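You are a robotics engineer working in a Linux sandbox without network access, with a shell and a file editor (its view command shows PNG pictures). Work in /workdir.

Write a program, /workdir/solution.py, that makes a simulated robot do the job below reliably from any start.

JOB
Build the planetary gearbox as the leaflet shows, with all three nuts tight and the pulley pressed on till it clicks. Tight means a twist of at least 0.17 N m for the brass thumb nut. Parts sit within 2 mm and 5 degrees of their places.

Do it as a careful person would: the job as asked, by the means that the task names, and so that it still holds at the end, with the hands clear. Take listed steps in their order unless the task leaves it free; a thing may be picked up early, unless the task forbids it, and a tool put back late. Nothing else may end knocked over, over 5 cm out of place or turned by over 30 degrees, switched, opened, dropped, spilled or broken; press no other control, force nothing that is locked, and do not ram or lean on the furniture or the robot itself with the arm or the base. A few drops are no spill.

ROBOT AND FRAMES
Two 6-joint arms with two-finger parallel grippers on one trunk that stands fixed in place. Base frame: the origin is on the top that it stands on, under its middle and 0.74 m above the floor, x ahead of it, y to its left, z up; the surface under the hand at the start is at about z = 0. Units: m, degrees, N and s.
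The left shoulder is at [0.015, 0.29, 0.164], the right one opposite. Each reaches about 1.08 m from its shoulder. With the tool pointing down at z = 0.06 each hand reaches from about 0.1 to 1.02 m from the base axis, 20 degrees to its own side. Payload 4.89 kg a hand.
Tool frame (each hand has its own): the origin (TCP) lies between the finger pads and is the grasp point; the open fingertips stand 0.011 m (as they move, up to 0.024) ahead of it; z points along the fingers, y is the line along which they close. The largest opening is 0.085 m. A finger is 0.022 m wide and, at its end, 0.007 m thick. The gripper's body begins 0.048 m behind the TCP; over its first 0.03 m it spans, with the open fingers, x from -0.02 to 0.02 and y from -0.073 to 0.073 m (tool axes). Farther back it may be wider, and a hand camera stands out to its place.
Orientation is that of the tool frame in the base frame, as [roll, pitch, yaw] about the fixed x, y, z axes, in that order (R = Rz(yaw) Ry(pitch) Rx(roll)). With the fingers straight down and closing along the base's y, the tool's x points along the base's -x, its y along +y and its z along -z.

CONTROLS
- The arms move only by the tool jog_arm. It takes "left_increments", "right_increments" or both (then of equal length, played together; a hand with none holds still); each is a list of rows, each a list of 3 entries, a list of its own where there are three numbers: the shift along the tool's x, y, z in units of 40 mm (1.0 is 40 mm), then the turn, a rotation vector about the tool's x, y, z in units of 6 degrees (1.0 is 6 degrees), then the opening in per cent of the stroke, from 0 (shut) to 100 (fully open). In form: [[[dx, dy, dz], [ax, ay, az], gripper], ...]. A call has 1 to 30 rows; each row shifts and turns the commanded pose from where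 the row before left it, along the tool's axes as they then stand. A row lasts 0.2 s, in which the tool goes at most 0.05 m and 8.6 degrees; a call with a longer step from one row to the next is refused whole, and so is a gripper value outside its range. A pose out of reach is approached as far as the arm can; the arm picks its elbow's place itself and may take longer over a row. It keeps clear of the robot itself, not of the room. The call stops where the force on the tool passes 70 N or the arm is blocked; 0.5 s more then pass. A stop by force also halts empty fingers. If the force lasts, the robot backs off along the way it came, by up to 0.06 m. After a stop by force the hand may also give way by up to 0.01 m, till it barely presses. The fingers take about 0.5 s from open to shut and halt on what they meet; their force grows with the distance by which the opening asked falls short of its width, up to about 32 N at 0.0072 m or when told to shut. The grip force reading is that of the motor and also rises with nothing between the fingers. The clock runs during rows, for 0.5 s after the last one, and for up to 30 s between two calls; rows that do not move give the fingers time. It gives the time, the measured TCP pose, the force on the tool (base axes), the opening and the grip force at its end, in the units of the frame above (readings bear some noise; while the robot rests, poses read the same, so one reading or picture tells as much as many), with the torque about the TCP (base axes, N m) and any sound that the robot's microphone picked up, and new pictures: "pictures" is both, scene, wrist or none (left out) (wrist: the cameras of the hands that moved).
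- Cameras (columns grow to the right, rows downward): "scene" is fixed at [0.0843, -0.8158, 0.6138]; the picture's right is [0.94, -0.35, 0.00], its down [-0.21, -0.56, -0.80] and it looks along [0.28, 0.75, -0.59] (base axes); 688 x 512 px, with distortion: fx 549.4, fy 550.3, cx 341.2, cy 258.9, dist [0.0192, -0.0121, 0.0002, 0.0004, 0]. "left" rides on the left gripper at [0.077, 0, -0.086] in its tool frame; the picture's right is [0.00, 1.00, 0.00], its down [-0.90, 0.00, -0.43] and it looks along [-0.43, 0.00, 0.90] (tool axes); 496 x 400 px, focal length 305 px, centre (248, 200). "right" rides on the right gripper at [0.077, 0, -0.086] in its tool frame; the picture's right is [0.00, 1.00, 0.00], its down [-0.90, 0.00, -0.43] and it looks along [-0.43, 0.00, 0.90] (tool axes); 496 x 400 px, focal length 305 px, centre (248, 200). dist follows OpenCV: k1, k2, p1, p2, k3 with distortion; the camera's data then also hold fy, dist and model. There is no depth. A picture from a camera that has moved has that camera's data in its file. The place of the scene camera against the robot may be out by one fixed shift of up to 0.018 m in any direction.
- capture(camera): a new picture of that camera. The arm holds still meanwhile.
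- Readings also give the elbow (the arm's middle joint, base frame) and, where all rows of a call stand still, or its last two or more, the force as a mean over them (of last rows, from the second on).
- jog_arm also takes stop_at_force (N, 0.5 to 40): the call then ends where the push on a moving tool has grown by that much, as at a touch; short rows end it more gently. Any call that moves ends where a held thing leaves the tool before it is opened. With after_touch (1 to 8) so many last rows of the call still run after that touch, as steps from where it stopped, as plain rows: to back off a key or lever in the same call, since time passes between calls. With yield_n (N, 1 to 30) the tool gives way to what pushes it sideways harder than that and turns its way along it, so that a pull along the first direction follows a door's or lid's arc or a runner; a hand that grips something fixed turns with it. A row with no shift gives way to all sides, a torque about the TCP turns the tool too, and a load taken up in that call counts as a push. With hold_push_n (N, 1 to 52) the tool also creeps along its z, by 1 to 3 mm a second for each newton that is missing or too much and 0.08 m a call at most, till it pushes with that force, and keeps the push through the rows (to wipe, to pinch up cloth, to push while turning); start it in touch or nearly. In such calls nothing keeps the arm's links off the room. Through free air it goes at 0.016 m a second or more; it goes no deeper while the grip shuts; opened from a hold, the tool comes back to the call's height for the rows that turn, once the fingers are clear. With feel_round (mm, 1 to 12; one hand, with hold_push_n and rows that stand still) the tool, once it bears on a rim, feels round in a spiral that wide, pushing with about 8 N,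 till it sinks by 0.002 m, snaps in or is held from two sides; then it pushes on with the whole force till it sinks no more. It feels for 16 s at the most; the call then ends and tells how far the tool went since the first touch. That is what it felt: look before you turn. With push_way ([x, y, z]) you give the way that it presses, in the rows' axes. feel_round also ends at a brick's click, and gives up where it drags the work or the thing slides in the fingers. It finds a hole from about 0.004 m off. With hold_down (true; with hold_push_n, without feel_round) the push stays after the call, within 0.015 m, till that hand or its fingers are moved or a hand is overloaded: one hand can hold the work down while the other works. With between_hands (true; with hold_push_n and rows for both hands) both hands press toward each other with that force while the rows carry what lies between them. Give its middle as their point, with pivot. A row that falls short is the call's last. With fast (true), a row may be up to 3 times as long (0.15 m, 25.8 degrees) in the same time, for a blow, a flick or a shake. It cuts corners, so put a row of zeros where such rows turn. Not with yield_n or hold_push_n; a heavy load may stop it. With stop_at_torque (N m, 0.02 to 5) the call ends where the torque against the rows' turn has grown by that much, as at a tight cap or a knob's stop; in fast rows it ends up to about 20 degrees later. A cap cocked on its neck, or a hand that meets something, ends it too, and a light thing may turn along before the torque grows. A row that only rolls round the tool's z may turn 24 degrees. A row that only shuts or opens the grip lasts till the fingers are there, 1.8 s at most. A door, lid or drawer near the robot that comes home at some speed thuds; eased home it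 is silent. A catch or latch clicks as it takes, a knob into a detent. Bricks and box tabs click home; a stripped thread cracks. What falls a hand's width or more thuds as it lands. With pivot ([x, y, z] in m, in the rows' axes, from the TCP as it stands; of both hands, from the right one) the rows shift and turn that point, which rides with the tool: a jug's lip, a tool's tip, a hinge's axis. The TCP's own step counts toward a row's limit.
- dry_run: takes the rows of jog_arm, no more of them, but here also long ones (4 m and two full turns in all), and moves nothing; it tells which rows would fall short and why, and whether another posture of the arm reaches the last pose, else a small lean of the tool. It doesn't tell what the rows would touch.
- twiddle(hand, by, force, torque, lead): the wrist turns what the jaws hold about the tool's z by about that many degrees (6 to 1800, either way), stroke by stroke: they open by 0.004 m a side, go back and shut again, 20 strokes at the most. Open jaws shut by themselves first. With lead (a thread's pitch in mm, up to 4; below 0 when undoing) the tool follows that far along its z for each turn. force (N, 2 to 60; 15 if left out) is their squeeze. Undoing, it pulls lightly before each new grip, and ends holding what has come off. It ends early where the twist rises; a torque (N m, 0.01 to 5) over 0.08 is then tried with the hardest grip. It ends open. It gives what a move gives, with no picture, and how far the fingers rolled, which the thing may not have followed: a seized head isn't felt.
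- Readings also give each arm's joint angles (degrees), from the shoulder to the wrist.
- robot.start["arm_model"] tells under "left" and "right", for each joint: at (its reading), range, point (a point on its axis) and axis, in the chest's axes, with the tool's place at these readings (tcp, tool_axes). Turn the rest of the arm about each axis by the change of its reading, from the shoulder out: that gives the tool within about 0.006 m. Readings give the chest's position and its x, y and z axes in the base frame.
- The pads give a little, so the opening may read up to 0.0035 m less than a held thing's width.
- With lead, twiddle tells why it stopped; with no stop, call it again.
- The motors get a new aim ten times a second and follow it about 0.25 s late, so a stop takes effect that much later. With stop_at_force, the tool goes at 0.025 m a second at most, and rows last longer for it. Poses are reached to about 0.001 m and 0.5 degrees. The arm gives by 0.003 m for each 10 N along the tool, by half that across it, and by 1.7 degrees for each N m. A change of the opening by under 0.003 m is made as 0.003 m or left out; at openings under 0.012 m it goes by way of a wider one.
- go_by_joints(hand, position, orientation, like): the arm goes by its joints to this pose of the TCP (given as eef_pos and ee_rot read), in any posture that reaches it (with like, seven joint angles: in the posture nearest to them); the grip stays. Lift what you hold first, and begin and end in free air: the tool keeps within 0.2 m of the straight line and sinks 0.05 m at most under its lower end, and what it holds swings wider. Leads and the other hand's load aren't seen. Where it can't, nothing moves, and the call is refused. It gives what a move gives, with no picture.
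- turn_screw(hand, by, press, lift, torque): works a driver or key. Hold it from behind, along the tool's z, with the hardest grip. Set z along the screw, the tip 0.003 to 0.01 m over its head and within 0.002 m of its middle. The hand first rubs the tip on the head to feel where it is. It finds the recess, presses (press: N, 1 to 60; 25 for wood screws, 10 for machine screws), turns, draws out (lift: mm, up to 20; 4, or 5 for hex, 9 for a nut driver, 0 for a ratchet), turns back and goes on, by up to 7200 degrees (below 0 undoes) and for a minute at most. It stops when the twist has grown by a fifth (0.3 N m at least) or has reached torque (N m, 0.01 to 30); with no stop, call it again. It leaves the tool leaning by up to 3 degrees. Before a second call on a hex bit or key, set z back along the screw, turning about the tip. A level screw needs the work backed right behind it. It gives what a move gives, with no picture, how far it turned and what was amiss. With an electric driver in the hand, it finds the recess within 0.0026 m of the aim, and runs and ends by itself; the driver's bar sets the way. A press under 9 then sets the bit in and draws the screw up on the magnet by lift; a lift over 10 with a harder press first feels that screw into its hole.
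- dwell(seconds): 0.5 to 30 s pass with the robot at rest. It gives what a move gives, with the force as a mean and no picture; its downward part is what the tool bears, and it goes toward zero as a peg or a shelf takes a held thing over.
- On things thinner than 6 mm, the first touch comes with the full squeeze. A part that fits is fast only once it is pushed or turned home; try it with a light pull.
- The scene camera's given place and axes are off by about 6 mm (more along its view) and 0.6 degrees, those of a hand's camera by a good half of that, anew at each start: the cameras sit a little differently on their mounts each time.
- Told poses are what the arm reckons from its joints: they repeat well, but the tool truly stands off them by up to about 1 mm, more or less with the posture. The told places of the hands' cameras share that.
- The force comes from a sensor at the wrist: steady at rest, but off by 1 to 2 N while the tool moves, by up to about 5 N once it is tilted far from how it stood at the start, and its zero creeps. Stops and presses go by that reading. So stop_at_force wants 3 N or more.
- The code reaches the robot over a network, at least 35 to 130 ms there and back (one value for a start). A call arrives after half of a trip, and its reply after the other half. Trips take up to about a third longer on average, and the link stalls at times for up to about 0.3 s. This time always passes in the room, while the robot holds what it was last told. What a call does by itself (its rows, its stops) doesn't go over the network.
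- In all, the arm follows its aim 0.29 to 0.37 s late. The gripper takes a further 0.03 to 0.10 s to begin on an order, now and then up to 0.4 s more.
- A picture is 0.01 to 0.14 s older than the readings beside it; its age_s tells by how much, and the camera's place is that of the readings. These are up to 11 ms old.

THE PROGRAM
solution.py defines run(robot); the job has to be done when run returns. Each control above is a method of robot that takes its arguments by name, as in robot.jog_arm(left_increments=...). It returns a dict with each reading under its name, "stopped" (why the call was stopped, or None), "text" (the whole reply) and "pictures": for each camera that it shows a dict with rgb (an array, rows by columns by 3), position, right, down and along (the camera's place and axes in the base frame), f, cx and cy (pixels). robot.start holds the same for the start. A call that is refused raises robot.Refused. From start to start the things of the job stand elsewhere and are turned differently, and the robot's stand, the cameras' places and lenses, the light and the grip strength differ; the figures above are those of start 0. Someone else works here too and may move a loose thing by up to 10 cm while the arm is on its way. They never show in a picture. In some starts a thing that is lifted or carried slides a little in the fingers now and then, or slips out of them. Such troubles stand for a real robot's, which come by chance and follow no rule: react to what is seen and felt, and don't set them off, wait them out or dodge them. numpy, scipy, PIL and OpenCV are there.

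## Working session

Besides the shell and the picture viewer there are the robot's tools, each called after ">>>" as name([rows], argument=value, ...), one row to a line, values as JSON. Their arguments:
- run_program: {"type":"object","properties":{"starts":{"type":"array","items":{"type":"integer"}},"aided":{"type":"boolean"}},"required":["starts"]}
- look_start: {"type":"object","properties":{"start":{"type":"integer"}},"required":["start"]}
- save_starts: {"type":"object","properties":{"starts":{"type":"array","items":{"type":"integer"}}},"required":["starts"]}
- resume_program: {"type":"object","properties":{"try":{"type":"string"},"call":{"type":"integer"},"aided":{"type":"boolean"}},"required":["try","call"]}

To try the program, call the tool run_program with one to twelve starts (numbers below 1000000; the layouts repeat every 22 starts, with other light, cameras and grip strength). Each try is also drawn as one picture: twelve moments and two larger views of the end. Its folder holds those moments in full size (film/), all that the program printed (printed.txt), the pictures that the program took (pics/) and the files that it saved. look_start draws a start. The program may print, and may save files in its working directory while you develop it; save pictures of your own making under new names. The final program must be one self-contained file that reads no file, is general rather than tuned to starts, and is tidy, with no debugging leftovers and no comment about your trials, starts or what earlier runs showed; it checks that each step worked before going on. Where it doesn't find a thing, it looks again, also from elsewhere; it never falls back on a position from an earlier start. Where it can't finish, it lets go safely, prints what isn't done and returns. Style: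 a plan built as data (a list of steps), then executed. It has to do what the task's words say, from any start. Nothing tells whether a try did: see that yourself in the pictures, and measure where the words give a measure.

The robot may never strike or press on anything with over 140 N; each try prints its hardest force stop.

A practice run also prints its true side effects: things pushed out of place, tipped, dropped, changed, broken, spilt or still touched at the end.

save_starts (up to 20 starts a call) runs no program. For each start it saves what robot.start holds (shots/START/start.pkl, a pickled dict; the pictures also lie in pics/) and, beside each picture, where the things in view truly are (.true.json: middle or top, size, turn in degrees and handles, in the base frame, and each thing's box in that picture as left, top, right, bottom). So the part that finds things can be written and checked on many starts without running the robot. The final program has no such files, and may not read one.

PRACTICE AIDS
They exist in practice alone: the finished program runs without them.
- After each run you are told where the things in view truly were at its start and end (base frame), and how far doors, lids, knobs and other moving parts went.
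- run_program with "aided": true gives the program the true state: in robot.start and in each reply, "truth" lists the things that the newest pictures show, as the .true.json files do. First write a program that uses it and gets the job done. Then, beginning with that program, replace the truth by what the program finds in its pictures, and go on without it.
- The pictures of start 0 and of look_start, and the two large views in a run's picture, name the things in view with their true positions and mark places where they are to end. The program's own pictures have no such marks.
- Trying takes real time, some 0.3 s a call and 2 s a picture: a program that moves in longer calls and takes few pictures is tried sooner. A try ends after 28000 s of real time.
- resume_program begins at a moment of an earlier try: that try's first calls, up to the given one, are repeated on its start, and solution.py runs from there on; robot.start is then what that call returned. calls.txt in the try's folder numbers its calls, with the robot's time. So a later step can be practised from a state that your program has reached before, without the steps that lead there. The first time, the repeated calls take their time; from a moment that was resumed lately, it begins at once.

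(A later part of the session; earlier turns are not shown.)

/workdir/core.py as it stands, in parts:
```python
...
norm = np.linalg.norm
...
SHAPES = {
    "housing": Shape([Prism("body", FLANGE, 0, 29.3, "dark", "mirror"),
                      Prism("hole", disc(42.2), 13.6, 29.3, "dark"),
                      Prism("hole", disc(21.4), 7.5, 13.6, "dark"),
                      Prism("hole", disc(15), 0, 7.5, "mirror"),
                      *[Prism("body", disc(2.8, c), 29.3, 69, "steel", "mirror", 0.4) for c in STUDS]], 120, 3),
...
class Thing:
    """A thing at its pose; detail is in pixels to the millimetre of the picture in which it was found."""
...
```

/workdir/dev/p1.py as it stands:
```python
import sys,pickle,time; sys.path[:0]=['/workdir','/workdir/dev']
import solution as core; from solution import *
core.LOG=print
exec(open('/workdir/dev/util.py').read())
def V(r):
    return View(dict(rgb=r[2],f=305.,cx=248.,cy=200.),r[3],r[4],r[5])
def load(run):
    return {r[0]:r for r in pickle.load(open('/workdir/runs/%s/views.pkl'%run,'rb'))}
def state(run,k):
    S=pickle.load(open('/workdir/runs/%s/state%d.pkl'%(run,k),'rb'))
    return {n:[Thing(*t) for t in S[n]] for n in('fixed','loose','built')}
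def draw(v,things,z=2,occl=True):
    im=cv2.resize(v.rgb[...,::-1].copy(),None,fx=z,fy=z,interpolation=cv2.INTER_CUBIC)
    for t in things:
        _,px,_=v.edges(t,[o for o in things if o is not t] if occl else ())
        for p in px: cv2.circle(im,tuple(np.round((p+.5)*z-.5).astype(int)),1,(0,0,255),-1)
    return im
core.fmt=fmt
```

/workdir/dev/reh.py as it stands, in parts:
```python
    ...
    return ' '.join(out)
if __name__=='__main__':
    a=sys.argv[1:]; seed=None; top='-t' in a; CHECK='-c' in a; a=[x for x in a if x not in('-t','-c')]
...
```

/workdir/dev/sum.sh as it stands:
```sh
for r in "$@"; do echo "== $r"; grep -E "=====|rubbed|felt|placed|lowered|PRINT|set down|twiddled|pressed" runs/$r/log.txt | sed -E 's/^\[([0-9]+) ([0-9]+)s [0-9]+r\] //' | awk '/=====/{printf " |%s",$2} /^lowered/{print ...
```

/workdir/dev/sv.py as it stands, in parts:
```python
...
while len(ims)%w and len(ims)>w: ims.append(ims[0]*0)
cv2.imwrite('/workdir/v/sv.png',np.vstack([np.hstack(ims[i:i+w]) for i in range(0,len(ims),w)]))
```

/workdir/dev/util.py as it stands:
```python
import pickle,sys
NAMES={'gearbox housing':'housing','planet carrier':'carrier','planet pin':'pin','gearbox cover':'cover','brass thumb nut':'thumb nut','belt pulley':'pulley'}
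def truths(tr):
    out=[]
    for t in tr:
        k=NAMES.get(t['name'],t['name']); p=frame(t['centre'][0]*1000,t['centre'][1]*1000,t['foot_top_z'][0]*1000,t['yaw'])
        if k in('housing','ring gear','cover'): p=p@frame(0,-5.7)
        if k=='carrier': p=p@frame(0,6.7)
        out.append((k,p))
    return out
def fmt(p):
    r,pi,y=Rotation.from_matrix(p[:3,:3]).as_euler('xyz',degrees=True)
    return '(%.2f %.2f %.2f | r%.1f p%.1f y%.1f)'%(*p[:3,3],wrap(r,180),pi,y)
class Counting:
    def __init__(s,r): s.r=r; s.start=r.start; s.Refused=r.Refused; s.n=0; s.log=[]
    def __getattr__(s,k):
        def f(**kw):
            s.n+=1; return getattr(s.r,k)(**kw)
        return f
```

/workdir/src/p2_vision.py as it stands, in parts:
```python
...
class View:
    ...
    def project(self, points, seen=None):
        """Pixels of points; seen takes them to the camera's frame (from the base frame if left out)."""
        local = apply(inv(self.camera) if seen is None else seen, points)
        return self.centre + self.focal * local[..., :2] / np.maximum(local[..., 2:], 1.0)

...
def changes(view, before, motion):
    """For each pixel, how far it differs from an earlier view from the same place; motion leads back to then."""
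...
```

>>> run_program(starts=[441,442,446,454,455,456,457,458], aided=true)

```text
start 441: the program ran to its end; ended at 1058 s after 311 calls; force stops 0; side effects: none; picture: runs/028_start441/film.png
truly, at the start (base frame, m): gearbox housing middle [0.308, 0.028, 0.034], turned -92.0 degrees; large bearing middle [0.186, 0.104, 0.006], turned -12.0 degrees; planet carrier middle [0.191, 0.299, 0.021], turned -38.0 degrees; planet pin middle [0.126, 0.129, 0.015], turned -146.0 degrees; planet gear middle [0.211, -0.115, 0.011], turned 88.0 degrees; planet pin middle [0.408, -0.033, 0.015], turned -52.0 degrees; planet gear middle [0.426, 0.138, 0.011], turned -25.0 degrees; planet pin middle [0.366, -0.064, 0.015], turned -11.0 degrees; planet gear middle [0.364, 0.365, 0.011], turned 120.0 degrees; ring gear middle [0.314, -0.146, 0.007], turned -97.0 degrees; sun gear middle [0.126, 0.041, 0.03], turned -17.0 degrees; gearbox cover middle [0.249, -0.302, 0.014], turned -166.0 degrees; small bearing middle [0.494, -0.333, 0.005], turned -47.0 degrees; brass thumb nut middle [0.397, 0.041, 0.007], turned 61.0 degrees; brass thumb nut middle [0.433, -0.232, 0.007], turned -175.0 degrees; brass thumb nut middle [0.442, -0.068, 0.007], turned -103.0 degrees
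truly, at the end (base frame, m): gearbox housing middle [0.308, 0.028, 0.034], turned -92.0 degrees; large bearing middle [0.303, 0.028, 0.014], turned 25.0 degrees; planet carrier middle [0.296, 0.029, 0.022], turned -96.0 degrees; planet pin middle [0.314, 0.003, 0.039], turned -146.0 degrees; planet gear middle [0.291, 0.028, 0.049], turned -33.0 degrees; planet pin middle [0.275, 0.031, 0.039], turned -41.0 degrees; planet gear middle [0.318, 0.05, 0.041], turned -58.0 degrees; planet pin middle [0.319, 0.05, 0.039], turned -62.0 degrees; planet gear middle [0.314, 0.004, 0.041], turned 66.0 degrees; ring gear middle [0.309, 0.028, 0.037], turned -92.0 degrees; sun gear middle [0.126, 0.041, 0.03], turned -17.0 degrees; gearbox cover middle [0.314, -0.145, 0.014], turned -136.0 degrees; small bearing middle [0.494, -0.333, 0.005], turned -47.0 degrees; brass thumb nut middle [0.397, 0.041, 0.007], turned 61.0 degrees; brass thumb nut middle [0.442, -0.068, 0.007], turned -103.0 degrees; belt pulley middle [0.123, -0.075, 0.008], turned 120.0 degrees
While trying to seat the carrier: the carrier slipped out of the fingers.
While trying to seat the planet gear: the planet gear slipped out of the fingers.
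While trying to seat the planet gear: the planet gear slipped out of the fingers.
Stopped: no planet gear is to be seen. Not done: seat the planet gear, seat the sun gear, seat the cover, seat the thumb nut, seat the thumb nut, seat the thumb nut, seat the small bearing, seat the pulley, press the pulley.

start 442: the program ran to its end; ended at 1930 s after 589 calls; force stops 0; side effects: none; picture: runs/028_start442/film.png
truly, at the start (base frame, m): gearbox housing middle [0.301, -0.03, 0.034], turned -90.0 degrees; large bearing middle [0.202, 0.043, 0.006], turned 5.0 degrees; planet carrier middle [0.13, 0.128, 0.021], turned 51.0 degrees; planet pin middle [0.386, -0.069, 0.015], turned -99.0 degrees; planet gear middle [0.459, 0.012, 0.011], turned 50.0 degrees; planet pin middle [0.404, -0.034, 0.015], turned -177.0 degrees; planet gear middle [0.395, 0.133, 0.011], turned 94.0 degrees; planet pin middle [0.24, 0.267, 0.015], turned -39.0 degrees; planet gear middle [0.399, 0.255, 0.011], turned 115.0 degrees; ring gear middle [0.346, -0.173, 0.007], turned 107.0 degrees; sun gear middle [0.101, -0.092, 0.03], turned -10.0 degrees; gearbox cover middle [0.298, -0.36, 0.014], turned 165.0 degrees; small bearing middle [0.223, -0.136, 0.005], turned -1.0 degrees; brass thumb nut middle [0.169, -0.011, 0.007], turned -167.0 degrees; brass thumb nut middle [0.172, -0.297, 0.007], turned 120.0 degrees; brass thumb nut middle [0.149, -0.121, 0.007], turned 127.0 degrees
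truly, at the end (base frame, m): gearbox housing middle [0.301, -0.03, 0.034], turned -90.0 degrees; ring gear middle [0.292, -0.035, 0.037], turned 150.0 degrees; gearbox cover middle [0.301, -0.03, 0.058], turned -90.0 degrees; small bearing middle [0.295, -0.03, 0.071], turned 58.0 degrees; brass thumb nut middle [0.268, 0.017, 0.075], turned 160.0 degrees; brass thumb nut middle [0.349, -0.03, 0.075], turned -133.0 degrees
While trying to seat the large bearing: the large bearing slipped out of the fingers.
While trying to seat the large bearing: the fingers did not get hold of the large bearing.
While trying to seat the carrier: the carrier slipped out of the fingers.
While trying to seat the ring gear: the ring gear slipped out of the fingers.
While trying to seat the ring gear: the ring gear cannot be gripped where it lies.
While trying to seat the ring gear: the ring gear cannot be gripped where it lies.
While trying to seat the ring gear: the ring gear cannot be gripped where it lies.
While trying to seat the cover: the cover slipped out of the fingers.
While trying to seat the thumb nut: the thumb nut slipped out of the fingers.
While trying to seat the thumb nut: the thumb nut slipped out of the fingers.
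While trying to seat the thumb nut: the thumb nut slipped out of the fingers.
While trying to seat the small bearing: the small bearing slipped out of the fingers.
While trying to seat the pulley: the pulley slipped out of the fingers.
The gearbox is built.

start 446: the program ran to its end; ended at 1910 s after 592 calls; force stops 0; side effects: none; picture: runs/028_start446/film.png
truly, at the start (base frame, m): gearbox housing middle [0.32, -0.018, 0.034], turned -177.0 degrees; large bearing middle [0.066, 0.227, 0.006], turned -92.0 degrees; planet carrier middle [0.171, 0.238, 0.021], turned -179.0 degrees; planet pin middle [0.27, 0.406, 0.015], turned -76.0 degrees; planet pin middle [0.195, 0.009, 0.015], turned -130.0 degrees; planet gear middle [0.221, 0.057, 0.011], turned 141.0 degrees; planet pin middle [0.403, 0.149, 0.015], turned 26.0 degrees; planet gear middle [0.369, 0.308, 0.011], turned -138.0 degrees; ring gear middle [0.1, -0.107, 0.007], turned 174.0 degrees; sun gear middle [0.228, 0.132, 0.03], turned 97.0 degrees; gearbox cover middle [0.348, -0.373, 0.014], turned -173.0 degrees; small bearing middle [0.11, -0.292, 0.005], turned -3.0 degrees; brass thumb nut middle [0.332, 0.11, 0.007], turned 24.0 degrees; brass thumb nut middle [0.316, -0.131, 0.007], turned -149.0 degrees; brass thumb nut middle [0.35, 0.222, 0.007], turned -159.0 degrees; belt pulley middle [0.176, 0.166, 0.008], turned -4.0 degrees
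truly, at the end (base frame, m): gearbox housing middle [0.314, -0.054, 0.034], turned -128.0 degrees; ring gear middle [0.314, -0.055, 0.037], turned -128.0 degrees; sun gear middle [0.31, -0.051, 0.06], turned 144.0 degrees; gearbox cover middle [0.314, -0.055, 0.058], turned -128.0 degrees; small bearing middle [0.11, -0.292, 0.005], turned -3.0 degrees; brass thumb nut middle [0.259, -0.07, 0.075], turned -172.0 degrees; brass thumb nut middle [0.208, -0.099, 0.007], turned -44.0 degrees; brass thumb nut middle [0.189, -0.017, 0.007], turned 179.0 degrees; belt pulley middle [0.176, 0.166, 0.008], turned -4.0 degrees
While trying to seat the cover: the cover slipped out of the fingers.
While trying to seat the thumb nut: the thumb nut slipped out of the fingers.
While trying to seat the thumb nut: the thumb nut slipped out of the fingers.
While trying to seat the thumb nut: the thumb nut slipped out of the fingers.
Stopped: no attempt to seat the thumb nut worked. Not done: seat the thumb nut, seat the thumb nut, seat the thumb nut, seat the small bearing, seat the pulley, press the pulley.

start 454: the program ran to its end; ended at 433 s after 112 calls; force stops 0; side effects: none; picture: runs/028_start454/film.png
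truly, at the start (base frame, m): gearbox housing middle [0.298, 0.066, 0.034], turned -84.0 degrees; large bearing middle [0.414, 0.023, 0.006], turned 11.0 degrees; planet carrier middle [0.449, 0.14, 0.021], turned -9.0 degrees; planet pin middle [0.357, 0.163, 0.015], turned 33.0 degrees; planet gear middle [0.267, 0.404, 0.011], turned -22.0 degrees; planet pin middle [0.377, 0.235, 0.015], turned 130.0 degrees; planet gear middle [0.45, 0.234, 0.011], turned -93.0 degrees; planet pin middle [0.219, 0.223, 0.015], turned 151.0 degrees; planet gear middle [0.41, 0.309, 0.011], turned -4.0 degrees; ring gear middle [0.337, -0.113, 0.007], turned -77.0 degrees; sun gear middle [0.156, 0.105, 0.03], turned 148.0 degrees; gearbox cover middle [0.193, -0.151, 0.014], turned -178.0 degrees; small bearing middle [0.171, 0.042, 0.005], turned -73.0 degrees; brass thumb nut middle [0.278, -0.297, 0.007], turned 52.0 degrees; brass thumb nut middle [0.474, -0.012, 0.007], turned 111.0 degrees; brass thumb nut middle [0.222, -0.258, 0.007], turned -164.0 degrees
truly, at the end (base frame, m): gearbox housing middle [0.298, 0.066, 0.034], turned -84.0 degrees; planet carrier middle [0.285, 0.065, 0.022], turned -86.0 degrees; planet pin middle [0.357, 0.163, 0.015], turned 33.0 degrees; planet gear middle [0.267, 0.404, 0.011], turned -22.0 degrees; planet pin middle [0.377, 0.235, 0.015], turned 130.0 degrees; planet gear middle [0.45, 0.234, 0.011], turned -93.0 degrees; planet pin middle [0.219, 0.223, 0.015], turned 151.0 degrees; planet gear middle [0.41, 0.309, 0.011], turned -4.0 degrees; ring gear middle [0.174, -0.137, 0.007], turned -48.0 degrees; sun gear middle [0.156, 0.105, 0.03], turned 148.0 degrees; gearbox cover middle [0.387, -0.265, 0.014], turned 152.0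 degrees; small bearing middle [0.171, 0.042, 0.005], turned -73.0 degrees; brass thumb nut middle [0.278, -0.297, 0.007], turned 52.0 degrees; brass thumb nut middle [0.474, -0.012, 0.007], turned 111.0 degrees; brass thumb nut middle [0.222, -0.258, 0.007], turned -164.0 degrees; belt pulley middle [0.155, -0.023, 0.008], turned 23.0 degrees
While trying to seat the carrier: the carrier slipped out of the fingers.
Stopped: no carrier is to be seen. Not done: seat the carrier, seat the pin, seat the pin, seat the pin, seat the ring gear, seat the planet gear, seat the planet gear, seat the planet gear, seat the sun gear, seat the cover, seat the thumb nut, seat the thumb nut, seat the thumb nut, seat the small bearing, seat the pulley, press the pulley.

start 455: the program ran to its end; ended at 1491 s after 434 calls; force stops 0; side effects: none; picture: runs/028_start455/film.png
truly, at the start (base frame, m): gearbox housing middle [0.178, -0.08, 0.034], turned -177.0 degrees; large bearing middle [0.435, 0.256, 0.006], turned -12.0 degrees; planet carrier middle [0.353, 0.368, 0.021], turned 27.0 degrees; planet pin middle [0.472, 0.192, 0.015], turned -108.0 degrees; planet gear middle [0.069, 0.082, 0.011], turned 174.0 degrees; planet pin middle [0.275, 0.09, 0.015], turned 132.0 degrees; planet gear middle [0.347, -0.021, 0.011], turned -56.0 degrees; planet pin middle [0.126, 0.221, 0.015], turned -52.0 degrees; planet gear middle [0.392, 0.102, 0.011], turned -2.0 degrees; ring gear middle [0.311, -0.139, 0.007], turned 88.0 degrees; sun gear middle [0.482, 0.012, 0.03], turned -91.0 degrees; gearbox cover middle [0.511, -0.221, 0.014], turned 92.0 degrees; small bearing middle [0.083, -0.077, 0.005], turned 106.0 degrees; brass thumb nut middle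 [0.239, 0.18, 0.007], turned 91.0 degrees; brass thumb nut middle [0.361, 0.036, 0.007], turned 157.0 degrees; brass thumb nut middle [0.419, -0.094, 0.007], turned -75.0 degrees
truly, at the end (base frame, m): gearbox housing middle [0.178, -0.08, 0.034], turned -177.0 degrees; ring gear middle [0.182, -0.071, 0.037], turned -57.0 degrees; sun gear middle [0.177, -0.074, 0.06], turned 14.0 degrees; gearbox cover middle [0.178, -0.08, 0.058], turned -177.0 degrees; small bearing middle [0.083, -0.077, 0.005], turned 106.0 degrees; brass thumb nut middle [0.223, -0.045, 0.075], turned 74.0 degrees; brass thumb nut middle [0.18, -0.128, 0.075], turned 159.0 degrees; brass thumb nut middle [0.129, -0.05, 0.075], turned -23.0 degrees; belt pulley middle [0.263, 0.039, 0.008], turned -172.0 degrees; dial gauge middle [0.375, 0.786, 0.065], turned -90.0 degrees
While trying to seat the ring gear: the ring gear slipped out of the fingers.
While trying to seat the sun gear: the sun gear slipped out of the fingers.
While trying to seat the small bearing: the small bearing cannot be gripped where it lies.
While trying to seat the small bearing: the small bearing cannot be gripped where it lies.
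While trying to seat the small bearing: the small bearing cannot be gripped where it lies.
While trying to seat the small bearing: the small bearing cannot be gripped where it lies.
While trying to seat the small bearing: the small bearing cannot be gripped where it lies.
While trying to seat the small bearing: the small bearing cannot be gripped where it lies.
While trying to seat the small bearing: the small bearing cannot be gripped where it lies.
While trying to seat the small bearing: the small bearing cannot be gripped where it lies.
While trying to seat the small bearing: the small bearing cannot be gripped where it lies.
While trying to seat the small bearing: the small bearing cannot be gripped where it lies.
While trying to seat the small bearing: the small bearing cannot be gripped where it lies.
While trying to seat the small bearing: the small bearing cannot be gripped where it lies.
Stopped: no attempt to seat the small bearing worked. Not done: seat the small bearing, seat the pulley, press the pulley.

start 456: the program ran to its end; ended at 1576 s after 472 calls; force stops 0; side effects: none; picture: runs/028_start456/film.png
truly, at the start (base frame, m): gearbox housing middle [0.398, 0.041, 0.034], turned 8.0 degrees; large bearing middle [0.159, 0.187, 0.006], turned 45.0 degrees; planet carrier middle [0.279, 0.022, 0.021], turned 12.0 degrees; planet pin middle [0.22, 0.091, 0.015], turned -125.0 degrees; planet gear middle [0.415, 0.231, 0.011], turned 93.0 degrees; planet pin middle [0.4, 0.352, 0.015], turned 123.0 degrees; planet gear middle [0.171, 0.279, 0.011], turned -15.0 degrees; planet pin middle [0.217, 0.237, 0.015], turned 93.0 degrees; planet gear middle [0.245, 0.287, 0.011], turned 169.0 degrees; ring gear middle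 [0.285, -0.119, 0.007], turned -111.0 degrees; sun gear middle [0.245, 0.157, 0.03], turned -44.0 degrees; gearbox cover middle [0.315, -0.352, 0.014], turned 157.0 degrees; small bearing middle [0.375, -0.234, 0.005], turned -33.0 degrees; brass thumb nut middle [0.576, -0.199, 0.007], turned 170.0 degrees; belt pulley middle [0.441, -0.08, 0.008], turned 9.0 degrees; gearbox leaflet middle [0.602, 0.052, 0.133], turned -95.0 degrees
truly, at the end (base frame, m): gearbox housing middle [0.397, 0.04, 0.034], turned 8.0 degrees; ring gear middle [0.403, 0.033, 0.037], turned -112.0 degrees; sun gear middle [0.398, 0.035, 0.06], turned -49.0 degrees; gearbox cover middle [0.403, 0.033, 0.058], turned -112.0 degrees; small bearing middle [0.398, 0.035, 0.071], turned 95.0 degrees; brass thumb nut middle [0.391, 0.088, 0.075], turned -135.0 degrees; brass thumb nut middle [0.355, 0.001, 0.075], turned -48.0 degrees; belt pulley middle [0.398, 0.035, 0.085], turned 17.0 degrees
While trying to seat the carrier: the fingers did not get hold of the carrier.
While trying to seat the planet gear: the planet gear slipped out of the fingers.
While trying to seat the cover: the cover slipped out of the fingers.
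While trying to seat the small bearing: the small bearing slipped out of the fingers.
The gearbox is built.

start 457: the program ran to its end; ended at 949 s after 281 calls; force stops 0; side effects: none; picture: runs/028_start457/film.png
truly, at the start (base frame, m): gearbox housing middle [0.259, 0.051, 0.034], turned -91.0 degrees; large bearing middle [0.13, -0.045, 0.006], turned -62.0 degrees; planet carrier middle [0.047, 0.086, 0.021], turned -1.0 degrees; planet pin middle [0.175, 0.078, 0.015], turned 137.0 degrees; planet gear middle [0.162, 0.132, 0.011], turned -30.0 degrees; planet pin middle [0.507, 0.397, 0.015], turned -118.0 degrees; planet gear middle [0.421, 0.339, 0.011], turned -94.0 degrees; planet pin middle [0.376, -0.038, 0.015], turned 116.0 degrees; planet gear middle [0.416, 0.235, 0.011], turned 66.0 degrees; ring gear middle [0.387, -0.129, 0.007], turned -172.0 degrees; sun gear middle [0.208, -0.123, 0.03], turned 77.0 degrees; gearbox cover middle [0.475, -0.289, 0.014], turned 137.0 degrees; small bearing middle [0.178, -0.237, 0.005], turned 142.0 degrees; brass thumb nut middle [0.436, 0.123, 0.007], turned -42.0 degrees; brass thumb nut middle [0.366, 0.056, 0.007], turned -95.0 degrees; brass thumb nut middle [0.211, -0.049, 0.007], turned 3.0 degrees
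truly, at the end (base frame, m): gearbox housing middle [0.259, 0.051, 0.034], turned -91.0 degrees; planet carrier middle [0.256, 0.044, 0.022], turned 24.0 degrees; planet pin middle [0.227, 0.053, 0.039], turned 132.0 degrees; planet gear middle [0.269, 0.072, 0.041], turned -3.0 degrees; planet gear middle [0.227, 0.053, 0.041], turned -171.0 degrees; planet pin middle [0.265, 0.026, 0.039], turned 102.0 degrees; planet gear middle [0.265, 0.026, 0.041], turned 19.0 degrees; ring gear middle [0.25, 0.046, 0.037], turned 149.0 degrees; sun gear middle [0.254, 0.051, 0.06], turned 98.0 degrees; gearbox cover middle [0.289, 0.081, 0.056], turned 150.0 degrees; small bearing middle [0.178, -0.237, 0.005], turned 142.0 degrees; brass thumb nut middle [0.436, 0.123, 0.007], turned -42.0 degrees; brass thumb nut middle [0.366, 0.056, 0.007], turned -95.0 degrees; brass thumb nut middle [0.211, -0.049, 0.007], turned 3.0 degrees; belt pulley middle [0.421, -0.024, 0.008], turned 150.0 degrees
While trying to seat the large bearing: the fingers did not get hold of the large bearing.
While trying to seat the sun gear: the sun gear slipped out of the fingers.
While trying to seat the cover: the cover slipped out of the fingers.
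Stopped: no cover is to be seen. Not done: seat the cover, seat the thumb nut, seat the thumb nut, seat the thumb nut, seat the small bearing, seat the pulley, press the pulley.

start 458: the program ran to its end; ended at 1425 s after 271 calls; force stops 0; side effects: none; picture: runs/028_start458/film.png
truly, at the start (base frame, m): gearbox housing middle [0.311, -0.012, 0.034], turned -92.0 degrees; large bearing middle [0.198, 0.129, 0.006], turned -74.0 degrees; planet carrier middle [0.412, 0.112, 0.021], turned -18.0 degrees; planet pin middle [0.091, 0.137, 0.015], turned 101.0 degrees; planet gear middle [0.109, 0.011, 0.011], turned -138.0 degrees; planet pin middle [0.386, 0.172, 0.015], turned 2.0 degrees; planet gear middle [0.464, -0.051, 0.011], turned 6.0 degrees; planet pin middle [0.214, 0.037, 0.015], turned -37.0 degrees; planet gear middle [0.431, 0.226, 0.011], turned 25.0 degrees; ring gear middle [0.317, -0.146, 0.007], turned -85.0 degrees; sun gear middle [0.261, -0.318, 0.03], turned 176.0 degrees; gearbox cover middle [0.349, -0.438, 0.014], turned 86.0 degrees; small bearing middle [0.158, -0.067, 0.005], turned 144.0 degrees; brass thumb nut middle [0.459, -0.153, 0.007], turned 179.0 degrees; brass thumb nut middle [0.42, -0.302, 0.007], turned 68.0 degrees; brass thumb nut middle [0.413, 0.022, 0.007], turned 72.0 degrees
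truly, at the end (base frame, m): gearbox housing middle [0.311, -0.012, 0.034], turned -92.0 degrees; large bearing middle [0.305, -0.012, 0.014], turned -100.0 degrees; planet carrier middle [0.299, -0.013, 0.022], turned -83.0 degrees; planet gear middle [0.109, 0.011, 0.011], turned -138.0 degrees; planet pin middle [0.316, 0.012, 0.039], turned -49.0 degrees; planet gear middle [0.464, -0.051, 0.011], turned 6.0 degrees; planet gear middle [0.431, 0.226, 0.011], turned 25.0 degrees; ring gear middle [0.3, -0.047, 0.035], turned -88.0 degrees; sun gear middle [0.261, -0.318, 0.03], turned 176.0 degrees; gearbox cover middle [0.349, -0.438, 0.014], turned 86.0 degrees; small bearing middle [0.158, -0.067, 0.005], turned 144.0 degrees; brass thumb nut middle [0.459, -0.153, 0.007], turned 179.0 degrees; brass thumb nut middle [0.42, -0.302, 0.007], turned 68.0 degrees; brass thumb nut middle [0.413, 0.022, 0.007], turned 72.0 degrees; belt pulley middle [0.201, -0.203, 0.008], turned 62.0 degrees; dial gauge middle [0.375, 0.736, 0.065], turned -90.0 degrees
While trying to seat the ring gear: the ring gear slipped out of the fingers.
While trying to seat the ring gear: the ring gear cannot be gripped where it lies.
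While trying to seat the ring gear: the ring gear cannot be gripped where it lies.
While trying to seat the ring gear: the ring gear cannot be gripped where it lies.
While trying to seat the ring gear: the ring gear cannot be gripped where it lies.
While trying to seat the ring gear: the fingers did not get hold of the ring gear.
While trying to seat the ring gear: the ring gear cannot be gripped where it lies.
While trying to seat the ring gear: the ring gear cannot be gripped where it lies.
While trying to seat the ring gear: the fingers did not get hold of the ring gear.
While trying to seat the ring gear: the ring gear cannot be gripped where it lies.
While trying to seat the ring gear: the ring gear cannot be gripped where it lies.
While trying to seat the ring gear: the ring gear cannot be gripped where it lies.
Stopped: no attempt to seat the ring gear worked. Not done: seat the ring gear, seat the planet gear, seat the planet gear, seat the planet gear, seat the sun gear, seat the cover, seat the thumb nut, seat the thumb nut, seat the thumb nut, seat the small bearing, seat the pulley, press the pulley.
```

```bash
cd /workdir && for s in 441 442 446 454 455 456 457 458; do echo == $s; grep -E "DROPPED|stray|truly|  lies" runs/028_start$s/log.txt | sed -E 's/^\[([0-9]+) [0-9]+s [0-9]+r\]/\1/; s/np.float64//g; s/array//g' | grep -v "truly None" | awk '/DROPPED/{n=0} {if(n++<5) printf "%s; ", $0} /DROPPED/{}' | sed 's/; \([0-9]* DROPPED\)/\n\1/g' | cut -c1-330; echo; done
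```

```text
== 441
54 stray votes 0.46 [227. 118. 105.]; 54 stray ('(218.36 105.71 103.80 | r-40.5 p-69.2 y134.2)', ([217.7, 125.9,  98.1]), 106, (0.12))
62 DROPPED 0.33; 69   lies ([0.308, 0.009, 0.033], [-0.011, 0.077], -102.0, 43); 73 stray votes 0.54 [314.  10.  24.]; 73 stray ('(319.89 -3.31 19.91 | r24.9 p-36.0 y-102.1)', ([313.6,   9.5,  35.3]), 43, (0.68)); 73   truly ([0.308, 0.009, 0.033], [-0.011, 0.077], -102.0, 43)
155 DROPPED 0.43; 161   lies ([0.374, -0.032, 0.011], [0.0, 0.022], -3.0, 180); 165 stray votes 0.66 [368. -25.  18.]; 165 stray ('(373.35 -31.49 21.77 | r1.1 p1.8 y141.0)', ([373.5, -31.9,  10.8]), 178, (0.57)); 212 stray votes 0.82 [366. -32.  15.]
255 DROPPED 0.81; 261   lies ([0.291, 0.028, 0.049], [0.027, 0.071], -33.0, 66); 266 stray votes 0.97 [363. -41.  15.]; 266 stray ('(362.85 -29.22 9.61 | r-69.3 p-16.2 y-130.1)', ([354.3, -23.4,   5.9]), 110, (0.03)); 

== 442
33   lies ([0.218, -0.005, 0.006], [0.0, 0.012], -1.0, 0); 37 stray votes 0.79 [220.   1.   9.]; 37 stray ('(218.62 -4.58 -0.33 | r-0.0 p-0.4 y-111.1)', ([218.6,  -4.5,   5.7]), 0, (0.81)); 50 stray votes 0.78 [226.  61.  36.]; 50 stray ('(203.88 80.35 10.79 | r60.3 p5.8 y56.7)', ([208.4,  77.7,  13.8]), 60, (0.45))
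158 DROPPED 0.62; 164   lies ([0.27, -0.002, 0.039], [-0.003, 0.082], 156.0, 32); 169 stray votes 0.49 [274.  13.   3.]; 169 stray ('(286.06 6.55 6.23 | r-8.2 p-23.9 y43.8)', ([283.3,   5.3,  12.6]), 25, (0.28)); 185 stray votes 0.54 [280.  27.   3.]
300 DROPPED 0.81; 305   lies ([0.328, 0.011, 0.049], [-0.027, 0.126], -59.0, 68); 309 stray votes 0.39 [337.   3.  39.]; 309 stray ('(317.21 0.58 46.39 | r67.7 p-3.4 y152.6)', ([323.4,  11.9,  51.7]), 68, (0.58)); 309   truly ([0.328, 0.011, 0.049], [-0.027, 0.126], -59.0, 68)
365 DROPPED 0.79; 371   lies ([0.257, 0.048, 0.007], [0.0, 0.014], -78.0, 180); 375 stray votes 0.18 [259.  45.  27.]; 375 stray ('(255.08 48.54 -7.00 | r3.9 p-2.5 y104.8)', ([255.6,  48.4,  -0. ]), 5, (0.53))
396 DROPPED 0.54; 403   lies ([0.257, -0.035, 0.073], [0.06, 0.086], 100.0, 90); 407 stray votes 0.92 [259. -36.  66.]; 407 stray ('(263.13 -34.56 71.97 | r87.9 p-2.8 y-80.2)', ([256.2, -35.7,  72.2]), 88, (0.59)); 407   truly ([0.257, -0.035, 0.073], [0.06, 0.086], 100.0, 90)
515 DROPPED 0.9; 522   lies ([0.303, -0.033, 0.085], [0.062, 0.108], 58.0, 85); 526 stray votes 0.77 [305. -36.  87.]; 526 stray ('(307.88 -36.05 84.27 | r-84.4 p0.5 y-115.9)', ([303.4, -33.9,  83.8]), 96, (0.66)); 526   truly ([0.303, -0.033, 0.085], [0.062, 0.108], 58.0, 85)
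561 DROPPED 0.5; 568   lies None; 572 stray votes 0.91 [325. -48.  81.]; 572 stray ('(335.53 -48.75 71.74 | r33.9 p-18.0 y-11.4)', ([332.6, -52.7,  78.1]), 38, (0.67)); 

== 446
38 stray votes 0.02 [239.  74.  96.]; 72 stray votes 0.08 [230.  38. 105.]; 72 stray ('(249.38 60.23 117.39 | r-44.0 p-68.4 y-117.2)', ([230. ,  54.4, 111.8]), 105, (0.16)); 128 stray votes 0.03 [317. -52.  33.]; 178 stray votes 0.03 [328. -13.  93.]
247 DROPPED 0.81; 254   lies ([0.372, -0.021, 0.049], [-0.018, 0.117], -162.0, 59); 259 stray votes 0.48 [382. -19.  27.]; 259 stray ('(363.70 -11.20 38.47 | r-26.8 p-53.9 y-163.5)', ([375.2, -14.4,  45.8]), 58, (0.45)); 259   truly ([0.372, -0.021, 0.049], [-0.018, 0.117], -162.0, 59)
295 DROPPED 0.68; 300   lies ([0.272, 0.012, 0.075], [0.068, 0.082], 5.0, 0); 304 stray votes 0.89 [281.  14.  63.]; 304 stray ('(271.07 12.65 67.75 | r-3.2 p3.4 y-88.7)', ([271.5,  12.2,  74.7]), 5, (0.7)); 304   truly ([0.272, 0.012, 0.075], [0.068, 0.082], 5.0, 0); 

== 454
44 DROPPED 0.89; 51   lies ([0.285, 0.065, 0.022], [0.001, 0.043], -86.0, 0); 55 stray votes 0.61 [280.  59.  81.]; 55 stray ('(289.60 63.55 82.94 | r-11.1 p-11.1 y98.2)', ([293. ,  68. ,  62.7]), 164, (0.26)); 

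== 455
86 stray votes 0.07 [163. -75.  75.]; 86 stray ('(161.15 -86.05 75.18 | r34.5 p-2.6 y120.0)', ([168.8, -82.3,  87.5]), 35, (0.25)); 116 stray votes 0.03 [ 88. -12. 105.]
140 DROPPED 0.57; 147   lies ([0.207, -0.042, 0.038], [-0.006, 0.082], 64.0, 29); 151 stray votes 0.5 [198. -50.  48.]; 151 stray ('(208.45 -46.59 29.66 | r12.2 p-26.4 y177.6)', ([211.6, -45.2,  35.8]), 29, (0.63)); 151   truly ([0.207, -0.042, 0.038], [-0.006, 0.082], 64.0, 29)
236 DROPPED 0.33; 243   lies ([0.271, -0.058, 0.01], [-0.011, 0.031], -97.0, 101); 247 stray votes 0.3 [228. -62.  69.]; 247 stray ('(213.40 -68.33 57.10 | r-85.8 p3.8 y88.3)', ([242.8, -69.3,  54.9]), 94, (0.22)); 264 stray votes 0.26 [234. -63.  99.]; 

== 456
38 stray votes 0.01 [437. -48.  33.]; 70 stray votes 0.51 [308.  18.  66.]; 70 stray ('(326.77 -19.23 73.81 | r1.3 p-74.8 y87.7)', ([327.1,   1. ,  68.3]), 105, (0.1)); 100 stray votes 0.02 [365.  57.  42.]; 169 stray votes 0.17 [488.  35.  81.]
224 DROPPED 0.27; 231   lies ([0.419, 0.052, 0.041], [0.03, 0.052], 61.0, 0); 235 stray votes 0.56 [374. -49.   9.]; 235 stray ('(371.33 -44.46 21.88 | r0.9 p3.2 y76.6)', ([371. , -45. ,  10.9]), 177, (0.6)); 250 stray votes 0.21 [359. -13.  99.]
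302 DROPPED 0.79; 307   lies ([0.422, 0.085, 0.05], [-0.014, 0.115], -103.0, 61); 312 stray votes 0.54 [410.  74.  69.]; 312 stray ('(409.96 77.63 43.76 | r59.8 p15.9 y134.3)', ([417.3,  87.5,  50.5]), 61, (0.61)); 312   truly ([0.422, 0.085, 0.05], [-0.014, 0.115], -103.0, 61)
411 DROPPED 0.88; 418   lies ([0.408, 0.032, 0.085], [0.065, 0.105], 96.0, 96); 422 stray votes 0.8 [413.  32.  78.]; 422 stray ('(412.50 30.13 85.92 | r82.8 p-5.9 y-106.3)', ([407.8,  31.6,  86.5]), 83, (0.57)); 422   truly ([0.408, 0.032, 0.085], [0.065, 0.105], 96.0, 96); 

== 457
36 stray votes 0.01 [208.  24.  63.]; 56 stray votes 0.47 [206.   6. 105.]; 56 stray ('(202.60 -8.55 81.63 | r43.5 p-2.1 y-22.8)', ([200.8, -12.3,  86. ]), 44, (0.1))
204 DROPPED 0.8; 209   lies ([0.248, 0.038, 0.069], [0.036, 0.102], 69.0, 23); 213 stray votes 0.39 [251.  44.  54.]; 213 stray ('(247.92 44.39 39.59 | r13.2 p-9.2 y25.6)', ([246.7,  36.3,  67.9]), 16, (0.34)); 213   truly ([0.248, 0.038, 0.069], [0.036, 0.102], 69.0, 23)
239 DROPPED 0.76; 244   lies ([0.289, 0.081, 0.056], [-0.013, 0.125], 150.0, 60); 249 stray votes 0.34 [262.  69. 102.]; 249 stray ('(268.36 72.88 72.91 | r56.7 p-0.7 y132.6)', ([277. ,  80.7,  80.6]), 57, (0.16)); 

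== 458
98 DROPPED 0.51; 105   lies ([0.294, -0.041, 0.036], [-0.004, 0.077], -92.0, 28); 109 stray votes 0.44 [311. -84.   9.]; 109 stray ('(323.53 -71.37 7.62 | r63.9 p-4.6 y9.8)', ([324.4, -77.6,  10.7]), 64, (0.22)); 125 stray votes 0.44 [311. -87.   6.]; 
```

```bash
cd /workdir && cat > dev/strays.py <<'E'
import sys,glob; sys.path.insert(0,'/workdir/dev')
from p1 import *
def case(f):
    S=pickle.load(open(f,'rb'))
    for k in('fixed','loose','built'): S[k]=[Thing(*t) for t in S[k]]
    S['views']=[V(r) for r in S['views']]; S['before']=[V(r) for r in S['before']]
    S['changed']=[changes(v,b,S['motion']) for v,b in zip(S['views'],S['before'])]
    c=S['built'][0].middle; T=[q for q in S['truth'] or [] if NAMES.get(q['name'],q['name'])==S['kind']]
    T=[(np.array(q['centre'])*1000,q['tilt']) for q in T]
    T=[t for t in T if norm((t[0]-c)[:2])<62+SHAPES[S['kind']].radius and not any(b.kind==S['kind'] and norm(b.middle-t[0])<3 for b in S['built'])]
    S['true']=min(T,key=lambda t:norm((t[0]-c)[:2])) if T else None
    return S
if __name__=='__main__':
    ims=[]
    for a in sys.argv[1:]:
        r,n=a.split(':'); S=case(glob.glob('/workdir/runs/%s/stray%s.pkl'%(r,n))[0]); row=[]
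        for v,c in zip(S['views'],S['changed']):
            x,y=np.clip(v.project(S['built'][0].middle).astype(int),150,(346,250))
            for im in(v.rgb[...,::-1],np.dstack([(c*255).astype(np.uint8)]*3)): row.append(im[y-150:y+150,x-150:x+150])
        im=np.hstack(row); cv2.putText(im,a,(4,16),0,0.6,(0,0,255),2); ims.append(im)
    cv2.imwrite('/workdir/v/sv.png',np.vstack(ims))
E
python3 dev/strays.py 028_start441:266 028_start454:55 028_start457:249 028_start458:109 028_start457:213
```

```text
(no output)
```

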